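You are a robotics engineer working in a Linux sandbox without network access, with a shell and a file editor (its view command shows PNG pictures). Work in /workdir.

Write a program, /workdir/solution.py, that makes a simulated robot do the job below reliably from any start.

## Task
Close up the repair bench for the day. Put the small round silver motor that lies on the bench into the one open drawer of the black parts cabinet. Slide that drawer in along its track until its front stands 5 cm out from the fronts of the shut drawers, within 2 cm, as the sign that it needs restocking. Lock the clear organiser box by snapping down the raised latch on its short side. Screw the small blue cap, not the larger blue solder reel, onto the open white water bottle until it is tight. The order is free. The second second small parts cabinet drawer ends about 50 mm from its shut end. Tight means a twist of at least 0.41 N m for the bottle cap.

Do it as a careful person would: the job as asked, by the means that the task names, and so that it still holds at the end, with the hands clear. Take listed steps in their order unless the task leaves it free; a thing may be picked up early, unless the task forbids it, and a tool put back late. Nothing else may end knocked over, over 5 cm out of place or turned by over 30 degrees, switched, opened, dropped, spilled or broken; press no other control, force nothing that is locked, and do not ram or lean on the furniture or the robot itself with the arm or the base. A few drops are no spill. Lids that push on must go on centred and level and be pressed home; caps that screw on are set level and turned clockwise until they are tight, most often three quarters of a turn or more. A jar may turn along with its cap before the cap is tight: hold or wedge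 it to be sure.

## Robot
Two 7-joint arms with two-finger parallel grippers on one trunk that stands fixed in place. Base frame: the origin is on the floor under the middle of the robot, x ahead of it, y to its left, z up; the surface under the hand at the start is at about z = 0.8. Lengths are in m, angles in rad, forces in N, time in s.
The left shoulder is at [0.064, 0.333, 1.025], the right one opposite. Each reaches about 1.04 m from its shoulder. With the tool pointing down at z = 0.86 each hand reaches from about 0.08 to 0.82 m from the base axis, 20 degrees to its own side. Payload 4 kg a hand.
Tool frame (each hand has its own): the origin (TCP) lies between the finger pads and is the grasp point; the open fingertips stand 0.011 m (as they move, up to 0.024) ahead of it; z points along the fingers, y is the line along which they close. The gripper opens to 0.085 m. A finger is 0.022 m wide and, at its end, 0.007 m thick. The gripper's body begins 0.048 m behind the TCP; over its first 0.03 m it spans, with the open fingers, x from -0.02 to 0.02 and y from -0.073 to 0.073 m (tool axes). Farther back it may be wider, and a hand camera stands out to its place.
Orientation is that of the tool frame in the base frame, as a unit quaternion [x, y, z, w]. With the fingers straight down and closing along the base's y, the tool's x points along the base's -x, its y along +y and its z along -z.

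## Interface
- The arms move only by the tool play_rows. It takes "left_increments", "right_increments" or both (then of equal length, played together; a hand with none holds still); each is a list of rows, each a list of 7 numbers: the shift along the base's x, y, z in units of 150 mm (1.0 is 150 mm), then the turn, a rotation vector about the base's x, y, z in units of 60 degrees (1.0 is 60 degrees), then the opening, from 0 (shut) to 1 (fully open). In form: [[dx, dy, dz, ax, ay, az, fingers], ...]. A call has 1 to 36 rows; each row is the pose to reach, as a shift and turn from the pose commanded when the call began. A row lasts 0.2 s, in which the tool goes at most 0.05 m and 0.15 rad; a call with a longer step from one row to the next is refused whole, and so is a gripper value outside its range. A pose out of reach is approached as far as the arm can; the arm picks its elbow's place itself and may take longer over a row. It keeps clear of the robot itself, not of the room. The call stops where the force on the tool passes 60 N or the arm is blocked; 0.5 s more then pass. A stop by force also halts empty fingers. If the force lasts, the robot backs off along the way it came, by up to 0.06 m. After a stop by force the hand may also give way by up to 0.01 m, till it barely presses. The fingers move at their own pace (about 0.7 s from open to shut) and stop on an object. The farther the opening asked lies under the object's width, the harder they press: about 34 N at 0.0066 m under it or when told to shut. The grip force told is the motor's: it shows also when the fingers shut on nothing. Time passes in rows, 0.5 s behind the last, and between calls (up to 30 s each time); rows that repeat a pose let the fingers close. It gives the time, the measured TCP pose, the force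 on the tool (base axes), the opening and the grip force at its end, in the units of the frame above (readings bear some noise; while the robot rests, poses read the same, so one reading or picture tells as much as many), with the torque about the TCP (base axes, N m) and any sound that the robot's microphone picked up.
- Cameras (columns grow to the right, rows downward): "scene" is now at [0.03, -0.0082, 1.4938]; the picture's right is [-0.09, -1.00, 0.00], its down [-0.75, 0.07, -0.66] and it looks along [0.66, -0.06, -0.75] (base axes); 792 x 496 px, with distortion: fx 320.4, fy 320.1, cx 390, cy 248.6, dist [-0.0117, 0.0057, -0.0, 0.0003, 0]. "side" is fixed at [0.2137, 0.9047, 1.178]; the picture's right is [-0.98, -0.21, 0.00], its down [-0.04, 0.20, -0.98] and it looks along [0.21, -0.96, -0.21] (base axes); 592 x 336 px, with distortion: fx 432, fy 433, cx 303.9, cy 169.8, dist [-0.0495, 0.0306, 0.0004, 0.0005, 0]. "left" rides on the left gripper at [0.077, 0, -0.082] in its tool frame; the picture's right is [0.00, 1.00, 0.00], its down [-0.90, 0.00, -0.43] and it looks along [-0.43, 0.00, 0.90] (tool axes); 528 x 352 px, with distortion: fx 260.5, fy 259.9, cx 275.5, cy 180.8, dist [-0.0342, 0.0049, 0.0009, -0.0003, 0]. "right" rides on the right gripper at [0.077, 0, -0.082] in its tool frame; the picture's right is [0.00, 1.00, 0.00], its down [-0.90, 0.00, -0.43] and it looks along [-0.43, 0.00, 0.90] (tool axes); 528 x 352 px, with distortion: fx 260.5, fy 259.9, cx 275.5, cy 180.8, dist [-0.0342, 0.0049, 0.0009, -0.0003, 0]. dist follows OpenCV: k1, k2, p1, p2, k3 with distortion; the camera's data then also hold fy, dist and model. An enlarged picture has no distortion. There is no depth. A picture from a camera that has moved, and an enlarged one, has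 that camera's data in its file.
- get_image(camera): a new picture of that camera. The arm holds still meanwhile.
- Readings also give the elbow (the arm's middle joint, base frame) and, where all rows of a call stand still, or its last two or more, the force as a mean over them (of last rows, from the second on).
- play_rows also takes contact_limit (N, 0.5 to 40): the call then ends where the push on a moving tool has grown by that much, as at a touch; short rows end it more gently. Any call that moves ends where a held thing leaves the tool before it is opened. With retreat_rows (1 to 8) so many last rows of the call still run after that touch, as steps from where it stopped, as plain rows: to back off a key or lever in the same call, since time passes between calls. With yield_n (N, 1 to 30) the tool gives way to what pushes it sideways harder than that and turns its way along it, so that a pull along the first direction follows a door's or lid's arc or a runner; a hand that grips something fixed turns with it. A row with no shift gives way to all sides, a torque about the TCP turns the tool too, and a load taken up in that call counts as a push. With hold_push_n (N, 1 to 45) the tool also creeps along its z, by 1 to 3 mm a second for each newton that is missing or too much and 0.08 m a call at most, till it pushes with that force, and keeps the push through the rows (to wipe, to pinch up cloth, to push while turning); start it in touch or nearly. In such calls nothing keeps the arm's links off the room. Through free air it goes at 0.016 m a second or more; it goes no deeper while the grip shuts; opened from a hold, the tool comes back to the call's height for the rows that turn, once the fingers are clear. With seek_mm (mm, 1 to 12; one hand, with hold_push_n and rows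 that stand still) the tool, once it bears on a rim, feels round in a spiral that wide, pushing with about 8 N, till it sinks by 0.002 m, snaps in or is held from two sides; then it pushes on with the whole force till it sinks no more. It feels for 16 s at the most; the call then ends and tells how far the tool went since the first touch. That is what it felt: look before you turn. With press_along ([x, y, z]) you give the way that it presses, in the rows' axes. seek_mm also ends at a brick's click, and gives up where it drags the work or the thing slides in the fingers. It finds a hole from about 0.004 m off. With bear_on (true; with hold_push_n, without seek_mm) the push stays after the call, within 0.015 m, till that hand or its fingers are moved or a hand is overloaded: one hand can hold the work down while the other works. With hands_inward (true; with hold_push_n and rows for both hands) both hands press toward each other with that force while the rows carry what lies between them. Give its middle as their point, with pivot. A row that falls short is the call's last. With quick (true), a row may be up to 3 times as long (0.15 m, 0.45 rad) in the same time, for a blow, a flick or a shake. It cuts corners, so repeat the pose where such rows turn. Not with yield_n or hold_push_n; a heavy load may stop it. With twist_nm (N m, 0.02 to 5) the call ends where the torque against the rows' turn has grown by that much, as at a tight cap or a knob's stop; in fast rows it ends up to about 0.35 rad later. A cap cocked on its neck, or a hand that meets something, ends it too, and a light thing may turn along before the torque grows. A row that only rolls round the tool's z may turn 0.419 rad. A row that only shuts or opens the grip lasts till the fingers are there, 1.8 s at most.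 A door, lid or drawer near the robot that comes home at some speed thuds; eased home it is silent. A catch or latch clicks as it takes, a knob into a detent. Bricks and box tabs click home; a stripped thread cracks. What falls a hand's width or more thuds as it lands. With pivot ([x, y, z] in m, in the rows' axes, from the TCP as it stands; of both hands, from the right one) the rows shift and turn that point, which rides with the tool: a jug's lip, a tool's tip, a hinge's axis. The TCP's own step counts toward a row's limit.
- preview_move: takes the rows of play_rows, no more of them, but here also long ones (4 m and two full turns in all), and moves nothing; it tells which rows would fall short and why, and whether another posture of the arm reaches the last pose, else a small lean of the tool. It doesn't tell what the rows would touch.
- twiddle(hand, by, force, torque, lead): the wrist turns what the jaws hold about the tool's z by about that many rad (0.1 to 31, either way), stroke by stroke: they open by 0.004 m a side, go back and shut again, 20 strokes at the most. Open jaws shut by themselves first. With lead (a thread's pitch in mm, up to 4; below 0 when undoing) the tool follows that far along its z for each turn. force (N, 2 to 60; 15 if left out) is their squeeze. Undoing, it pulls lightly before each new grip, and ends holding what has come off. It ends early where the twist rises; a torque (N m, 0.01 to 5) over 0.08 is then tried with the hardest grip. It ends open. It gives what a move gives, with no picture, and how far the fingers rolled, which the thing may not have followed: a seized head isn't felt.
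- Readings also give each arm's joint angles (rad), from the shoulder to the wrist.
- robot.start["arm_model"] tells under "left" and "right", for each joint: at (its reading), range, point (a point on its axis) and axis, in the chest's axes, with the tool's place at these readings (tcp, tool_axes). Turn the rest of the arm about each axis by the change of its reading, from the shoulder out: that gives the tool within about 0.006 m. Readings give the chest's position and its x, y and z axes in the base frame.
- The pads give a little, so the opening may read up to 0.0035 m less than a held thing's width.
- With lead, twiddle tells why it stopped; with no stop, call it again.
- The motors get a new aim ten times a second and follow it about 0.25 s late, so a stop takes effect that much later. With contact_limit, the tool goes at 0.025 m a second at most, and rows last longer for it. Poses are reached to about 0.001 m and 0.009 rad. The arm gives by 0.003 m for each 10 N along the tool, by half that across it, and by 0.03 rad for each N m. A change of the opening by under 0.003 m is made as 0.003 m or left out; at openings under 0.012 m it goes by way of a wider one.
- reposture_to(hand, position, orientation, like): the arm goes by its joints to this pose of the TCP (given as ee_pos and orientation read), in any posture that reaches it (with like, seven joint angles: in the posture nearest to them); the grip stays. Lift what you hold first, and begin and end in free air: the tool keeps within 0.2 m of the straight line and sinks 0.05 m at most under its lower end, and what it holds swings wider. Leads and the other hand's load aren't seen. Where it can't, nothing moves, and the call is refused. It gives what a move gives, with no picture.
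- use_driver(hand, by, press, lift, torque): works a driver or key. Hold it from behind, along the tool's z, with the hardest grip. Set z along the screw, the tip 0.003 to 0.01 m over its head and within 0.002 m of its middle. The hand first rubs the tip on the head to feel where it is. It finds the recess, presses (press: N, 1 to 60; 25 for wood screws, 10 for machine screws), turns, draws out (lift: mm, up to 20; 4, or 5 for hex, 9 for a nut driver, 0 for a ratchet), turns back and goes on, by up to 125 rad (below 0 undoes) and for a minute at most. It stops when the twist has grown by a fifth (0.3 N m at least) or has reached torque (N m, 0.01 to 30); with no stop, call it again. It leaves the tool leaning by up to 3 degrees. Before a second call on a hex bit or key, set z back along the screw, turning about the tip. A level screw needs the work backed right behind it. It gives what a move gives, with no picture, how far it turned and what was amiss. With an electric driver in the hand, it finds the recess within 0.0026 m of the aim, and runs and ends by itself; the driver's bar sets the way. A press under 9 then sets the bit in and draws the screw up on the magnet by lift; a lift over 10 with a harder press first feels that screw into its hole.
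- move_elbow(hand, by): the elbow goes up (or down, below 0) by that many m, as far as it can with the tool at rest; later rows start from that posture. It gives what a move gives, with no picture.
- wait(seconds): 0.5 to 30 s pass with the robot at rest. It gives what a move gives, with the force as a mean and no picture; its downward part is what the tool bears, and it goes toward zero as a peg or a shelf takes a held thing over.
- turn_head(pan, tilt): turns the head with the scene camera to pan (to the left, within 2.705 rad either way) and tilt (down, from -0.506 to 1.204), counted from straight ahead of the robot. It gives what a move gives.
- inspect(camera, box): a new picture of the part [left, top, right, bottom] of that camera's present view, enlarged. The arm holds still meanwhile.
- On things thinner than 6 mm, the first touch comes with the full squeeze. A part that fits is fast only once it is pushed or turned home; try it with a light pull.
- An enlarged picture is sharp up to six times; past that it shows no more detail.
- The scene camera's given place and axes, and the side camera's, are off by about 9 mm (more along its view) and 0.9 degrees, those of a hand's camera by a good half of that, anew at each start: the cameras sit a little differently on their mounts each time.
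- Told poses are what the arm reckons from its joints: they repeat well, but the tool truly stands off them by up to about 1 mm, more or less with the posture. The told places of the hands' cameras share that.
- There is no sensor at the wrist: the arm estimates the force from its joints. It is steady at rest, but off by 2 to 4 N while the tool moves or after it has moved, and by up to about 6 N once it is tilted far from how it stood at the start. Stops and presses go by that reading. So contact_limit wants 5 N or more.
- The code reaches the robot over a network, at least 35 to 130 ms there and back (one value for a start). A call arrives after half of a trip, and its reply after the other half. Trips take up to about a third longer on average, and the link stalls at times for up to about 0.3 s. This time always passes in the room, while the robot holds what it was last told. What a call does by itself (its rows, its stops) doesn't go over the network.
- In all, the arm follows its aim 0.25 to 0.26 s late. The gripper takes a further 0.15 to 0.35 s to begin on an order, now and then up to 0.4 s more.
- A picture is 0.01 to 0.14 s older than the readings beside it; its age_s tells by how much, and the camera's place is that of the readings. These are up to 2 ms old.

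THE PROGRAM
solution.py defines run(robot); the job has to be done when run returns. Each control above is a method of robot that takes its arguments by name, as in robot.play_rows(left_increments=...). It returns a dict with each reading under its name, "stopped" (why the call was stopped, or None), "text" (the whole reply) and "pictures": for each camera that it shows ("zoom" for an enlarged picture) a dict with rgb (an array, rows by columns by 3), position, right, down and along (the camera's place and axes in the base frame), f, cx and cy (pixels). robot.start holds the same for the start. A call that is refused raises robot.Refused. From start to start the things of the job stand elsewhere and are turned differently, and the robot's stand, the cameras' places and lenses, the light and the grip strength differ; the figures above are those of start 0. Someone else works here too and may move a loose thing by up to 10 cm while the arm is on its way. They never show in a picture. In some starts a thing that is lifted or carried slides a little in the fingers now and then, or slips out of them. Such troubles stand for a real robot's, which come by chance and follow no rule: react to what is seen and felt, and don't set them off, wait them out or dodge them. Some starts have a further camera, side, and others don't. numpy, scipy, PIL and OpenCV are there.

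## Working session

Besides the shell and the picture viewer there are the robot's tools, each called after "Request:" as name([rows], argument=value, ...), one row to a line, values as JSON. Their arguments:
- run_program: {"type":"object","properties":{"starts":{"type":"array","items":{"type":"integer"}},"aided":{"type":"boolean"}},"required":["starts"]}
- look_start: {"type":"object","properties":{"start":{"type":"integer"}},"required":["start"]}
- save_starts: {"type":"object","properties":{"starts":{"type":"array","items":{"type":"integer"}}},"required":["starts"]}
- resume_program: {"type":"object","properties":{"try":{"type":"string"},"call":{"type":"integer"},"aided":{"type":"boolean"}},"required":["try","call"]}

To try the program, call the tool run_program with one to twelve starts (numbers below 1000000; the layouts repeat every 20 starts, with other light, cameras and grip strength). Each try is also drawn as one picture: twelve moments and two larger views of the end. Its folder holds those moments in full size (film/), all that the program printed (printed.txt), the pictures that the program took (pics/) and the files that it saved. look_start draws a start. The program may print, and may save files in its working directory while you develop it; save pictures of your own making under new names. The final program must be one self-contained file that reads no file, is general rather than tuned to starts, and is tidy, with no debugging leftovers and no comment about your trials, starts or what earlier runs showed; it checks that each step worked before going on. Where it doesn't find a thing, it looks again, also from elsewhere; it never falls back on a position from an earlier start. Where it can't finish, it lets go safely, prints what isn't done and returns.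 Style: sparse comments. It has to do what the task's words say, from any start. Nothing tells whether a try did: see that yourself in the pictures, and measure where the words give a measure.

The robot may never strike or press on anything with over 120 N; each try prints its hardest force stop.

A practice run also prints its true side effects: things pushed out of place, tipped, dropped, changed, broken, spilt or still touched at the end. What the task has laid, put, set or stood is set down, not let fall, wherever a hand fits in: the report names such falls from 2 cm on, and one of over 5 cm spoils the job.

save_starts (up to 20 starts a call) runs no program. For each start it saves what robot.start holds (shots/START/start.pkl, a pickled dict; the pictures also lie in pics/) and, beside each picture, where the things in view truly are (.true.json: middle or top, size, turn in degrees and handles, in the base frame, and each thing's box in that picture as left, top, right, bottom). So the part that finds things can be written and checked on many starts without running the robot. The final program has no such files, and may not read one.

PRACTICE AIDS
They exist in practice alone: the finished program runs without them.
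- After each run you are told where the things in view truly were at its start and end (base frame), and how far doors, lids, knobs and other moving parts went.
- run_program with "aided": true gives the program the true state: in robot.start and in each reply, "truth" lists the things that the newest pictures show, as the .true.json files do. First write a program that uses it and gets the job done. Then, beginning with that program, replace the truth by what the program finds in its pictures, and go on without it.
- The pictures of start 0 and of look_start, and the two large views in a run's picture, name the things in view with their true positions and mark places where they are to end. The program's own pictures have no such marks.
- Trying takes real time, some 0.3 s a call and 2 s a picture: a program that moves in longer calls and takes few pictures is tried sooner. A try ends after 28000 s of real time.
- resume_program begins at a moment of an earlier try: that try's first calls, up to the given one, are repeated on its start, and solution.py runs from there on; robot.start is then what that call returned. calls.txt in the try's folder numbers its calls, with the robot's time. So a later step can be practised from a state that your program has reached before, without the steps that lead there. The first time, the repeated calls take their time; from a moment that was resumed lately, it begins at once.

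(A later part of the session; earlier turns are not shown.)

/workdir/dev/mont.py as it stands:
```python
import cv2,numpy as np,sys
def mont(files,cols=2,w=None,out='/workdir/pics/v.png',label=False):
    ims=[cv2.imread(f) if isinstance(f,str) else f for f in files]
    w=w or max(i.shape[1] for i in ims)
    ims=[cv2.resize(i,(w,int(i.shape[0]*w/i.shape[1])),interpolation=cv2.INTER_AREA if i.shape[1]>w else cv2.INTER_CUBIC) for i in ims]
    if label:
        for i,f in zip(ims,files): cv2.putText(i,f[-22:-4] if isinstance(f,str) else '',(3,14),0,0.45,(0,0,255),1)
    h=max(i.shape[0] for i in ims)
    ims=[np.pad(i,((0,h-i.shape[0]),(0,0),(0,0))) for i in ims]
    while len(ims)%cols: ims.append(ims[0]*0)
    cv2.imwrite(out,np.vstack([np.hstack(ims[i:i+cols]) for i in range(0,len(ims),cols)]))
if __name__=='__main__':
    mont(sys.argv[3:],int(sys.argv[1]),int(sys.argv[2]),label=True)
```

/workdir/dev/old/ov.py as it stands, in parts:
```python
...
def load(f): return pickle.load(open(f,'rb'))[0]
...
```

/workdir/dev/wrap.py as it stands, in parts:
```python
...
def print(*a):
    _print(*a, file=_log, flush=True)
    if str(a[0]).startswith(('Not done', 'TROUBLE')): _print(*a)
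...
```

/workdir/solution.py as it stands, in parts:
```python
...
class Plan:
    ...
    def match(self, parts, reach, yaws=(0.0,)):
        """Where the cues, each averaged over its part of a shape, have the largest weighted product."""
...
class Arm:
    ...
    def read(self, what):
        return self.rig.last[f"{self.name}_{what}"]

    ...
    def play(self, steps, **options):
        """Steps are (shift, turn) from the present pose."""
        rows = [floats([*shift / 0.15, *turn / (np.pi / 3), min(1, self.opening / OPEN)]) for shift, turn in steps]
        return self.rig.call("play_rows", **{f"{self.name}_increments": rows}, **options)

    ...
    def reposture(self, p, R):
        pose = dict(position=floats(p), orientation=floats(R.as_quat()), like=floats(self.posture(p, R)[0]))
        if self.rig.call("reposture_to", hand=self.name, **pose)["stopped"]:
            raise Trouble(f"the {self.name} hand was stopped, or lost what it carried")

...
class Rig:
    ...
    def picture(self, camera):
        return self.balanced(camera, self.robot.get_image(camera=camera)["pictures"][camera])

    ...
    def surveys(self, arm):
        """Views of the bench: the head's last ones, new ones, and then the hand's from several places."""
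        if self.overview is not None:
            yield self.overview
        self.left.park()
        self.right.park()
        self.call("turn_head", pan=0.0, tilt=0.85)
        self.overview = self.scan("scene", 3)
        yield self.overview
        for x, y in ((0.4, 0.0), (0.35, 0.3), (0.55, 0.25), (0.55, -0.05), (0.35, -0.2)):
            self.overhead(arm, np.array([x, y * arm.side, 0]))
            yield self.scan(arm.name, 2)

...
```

View /workdir/pics/v.png

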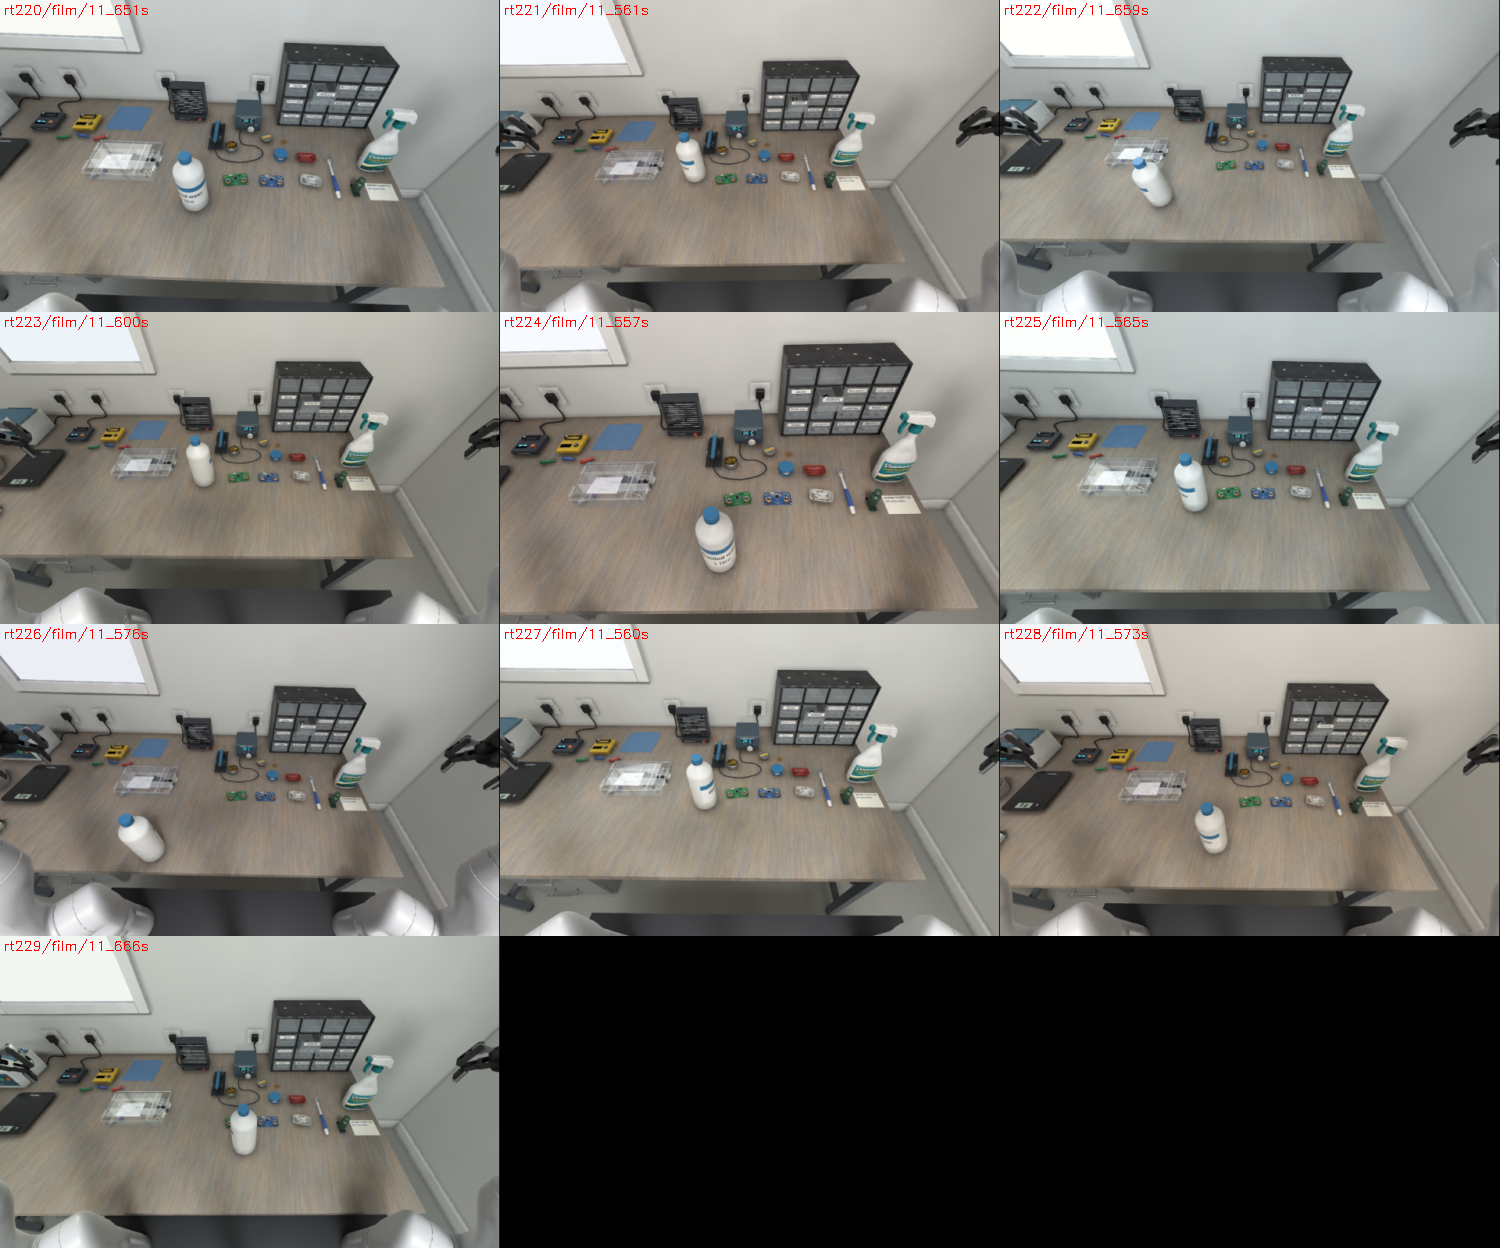

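```bash
cd /workdir; for k in 220 222 229; do echo == $k; ls runs/048_start$k/pics | grep zoom.png | awk -F_ '$1>=135 && $1<=215' | tr '\n' ' '; echo; done; python - <<'E'
import json,glob,numpy as np
for k in (220,222,229):
    print(k)
    for f in sorted(glob.glob(f'runs/048_start{k}/pics/*_zoom.json')):
        n=int(f.split('/')[-1][:3])
        if 130<=n<=215:
            d=json.load(open(f)); print(n,np.round(d['position'],3),round(d['f']))
E
```

```text
== 220
136_zoom.png 141_zoom.png 146_zoom.png 151_zoom.png 161_zoom.png 165_zoom.png 170_zoom.png 175_zoom.png 180_zoom.png 185_zoom.png 202_zoom.png 211_zoom.png 215_zoom.png 
== 222
135_zoom.png 140_zoom.png 144_zoom.png 150_zoom.png 154_zoom.png 159_zoom.png 175_zoom.png 179_zoom.png 184_zoom.png 188_zoom.png 193_zoom.png 198_zoom.png 203_zoom.png 
== 229
141_zoom.png 146_zoom.png 151_zoom.png 156_zoom.png 171_zoom.png 175_zoom.png 180_zoom.png 185_zoom.png 190_zoom.png 195_zoom.png 212_zoom.png 
220
131 [ 0.463 -0.254  1.246] 449
136 [ 0.466 -0.342  1.307] 501
141 [ 0.798 -0.284  1.246] 608
146 [0.376 0.058 1.299] 569
151 [ 0.375 -0.022  0.978] 814
161 [ 0.491 -0.152  1.267] 465
165 [ 0.462 -0.252  1.247] 449
170 [ 0.465 -0.341  1.306] 501
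175 [ 0.797 -0.284  1.246] 608
180 [0.376 0.059 1.299] 569
185 [ 0.368 -0.072  0.978] 810
202 [ 0.798 -0.283  1.245] 608
211 [ 0.49  -0.153  1.266] 464
215 [ 0.462 -0.252  1.247] 450
222
131 [ 0.544 -0.095  1.267] 464
135 [ 0.515 -0.195  1.248] 449
140 [ 0.516 -0.284  1.307] 498
144 [ 0.513 -0.239  1.377] 561
150 [ 0.807 -0.236  1.248] 604
154 [ 0.474 -0.205  1.3  ] 564
159 [ 0.399 -0.175  0.979] 795
175 [ 0.54  -0.101  1.268] 462
179 [ 0.512 -0.202  1.248] 449
184 [ 0.516 -0.291  1.307] 498
188 [ 0.512 -0.247  1.378] 559
193 [ 0.807 -0.236  1.247] 599
198 [ 0.473 -0.206  1.3  ] 564
203 [ 0.383 -0.254  0.979] 795
229
130 [ 0.44  -0.151  1.267] 471
134 [ 0.413 -0.251  1.248] 455
141 [ 0.416 -0.342  1.306] 503
146 [ 0.748 -0.281  1.246] 611
151 [ 0.302 -0.421  1.295] 574
156 [ 0.239 -0.365  1.004] 876
171 [ 0.438 -0.154  1.267] 469
175 [ 0.411 -0.254  1.247] 457
180 [ 0.416 -0.344  1.307] 503
185 [ 0.748 -0.283  1.246] 614
190 [ 0.301 -0.421  1.294] 572
195 [ 0.303 -0.323  1.005] 882
212 [ 0.748 -0.283  1.246] 617
```

```bash
cd /workdir; python dev/mont.py 4 370 runs/048_start220/pics/{146,151,180,202}_zoom.png runs/048_start222/pics/{154,159,198,203}_zoom.png runs/048_start229/pics/{151,156,190,212}_zoom.png
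```

```text
(no output)
```

View /workdir/pics/v.png

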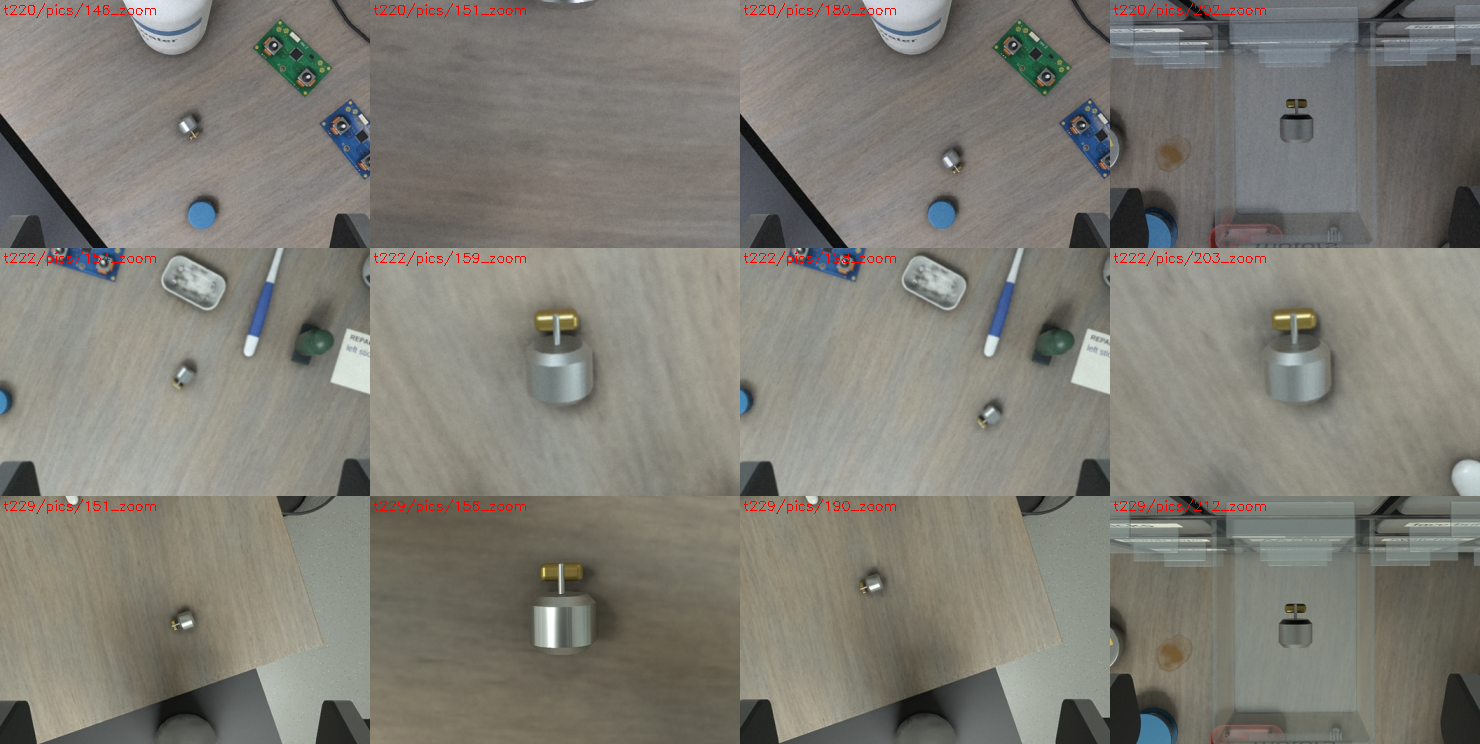

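```bash
cd /workdir; for d in runs/047_start21? runs/048_start22?; do s=$(awk '{printf "%s ", $4}' $d/calls.txt | sed 's/play_rows/p/g; s/get_image/I/g; s/inspect/Z/g; s/reposture_to/R/g; s/wait/w/g; s/ //g; s/turn_head/H/g; s/IZ/L/g'); python - "$d" "$s" <<'E'
import sys,re
d,s=sys.argv[1:]
t=s.split('ZZZZZZZZ')[1]
m=re.match(r'RpLRpppRpL(?:p?RpL)+(p+)',t)
print(d[-3:], 'latch presses', (len(m.group(1))-2)//3, 'strokes', len(re.findall('wwpw',s)), 'len',len(s), 'printed', len(open(d+'/printed.txt').read()))
E
cmp -s $d/solution.py solution.py || echo differs; done; md5sum solution.py; grep -n "open(\|truth\|imwrite\|pickle\|print(" solution.py; python -m pyflakes solution.py 2>&1 | head
```

```text
210 latch presses 1 strokes 1 len 241 printed 0
211 latch presses 1 strokes 2 len 261 printed 0
212 latch presses 2 strokes 1 len 241 printed 0
213 latch presses 1 strokes 1 len 244 printed 0
214 latch presses 1 strokes 1 len 261 printed 0
215 latch presses 1 strokes 1 len 245 printed 0
216 latch presses 1 strokes 1 len 278 printed 0
217 latch presses 1 strokes 1 len 239 printed 0
218 latch presses 1 strokes 1 len 241 printed 0
219 latch presses 1 strokes 1 len 245 printed 0
220 latch presses 1 strokes 1 len 269 printed 0
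221 latch presses 1 strokes 1 len 249 printed 0
222 latch presses 1 strokes 1 len 289 printed 0
223 latch presses 3 strokes 1 len 257 printed 0
224 latch presses 1 strokes 1 len 244 printed 0
225 latch presses 1 strokes 1 len 242 printed 0
226 latch presses 1 strokes 1 len 248 printed 0
227 latch presses 1 strokes 1 len 255 printed 0
228 latch presses 1 strokes 1 len 243 printed 0
229 latch presses 2 strokes 2 len 291 printed 0
a1e1afd836104c91125a07894001f1ed  solution.py
1229:    print(f"Not done: {what} ({reason}).")
1241:        print("Not done: moving the hands clear.")
python3.13: No module named pyflakes
```

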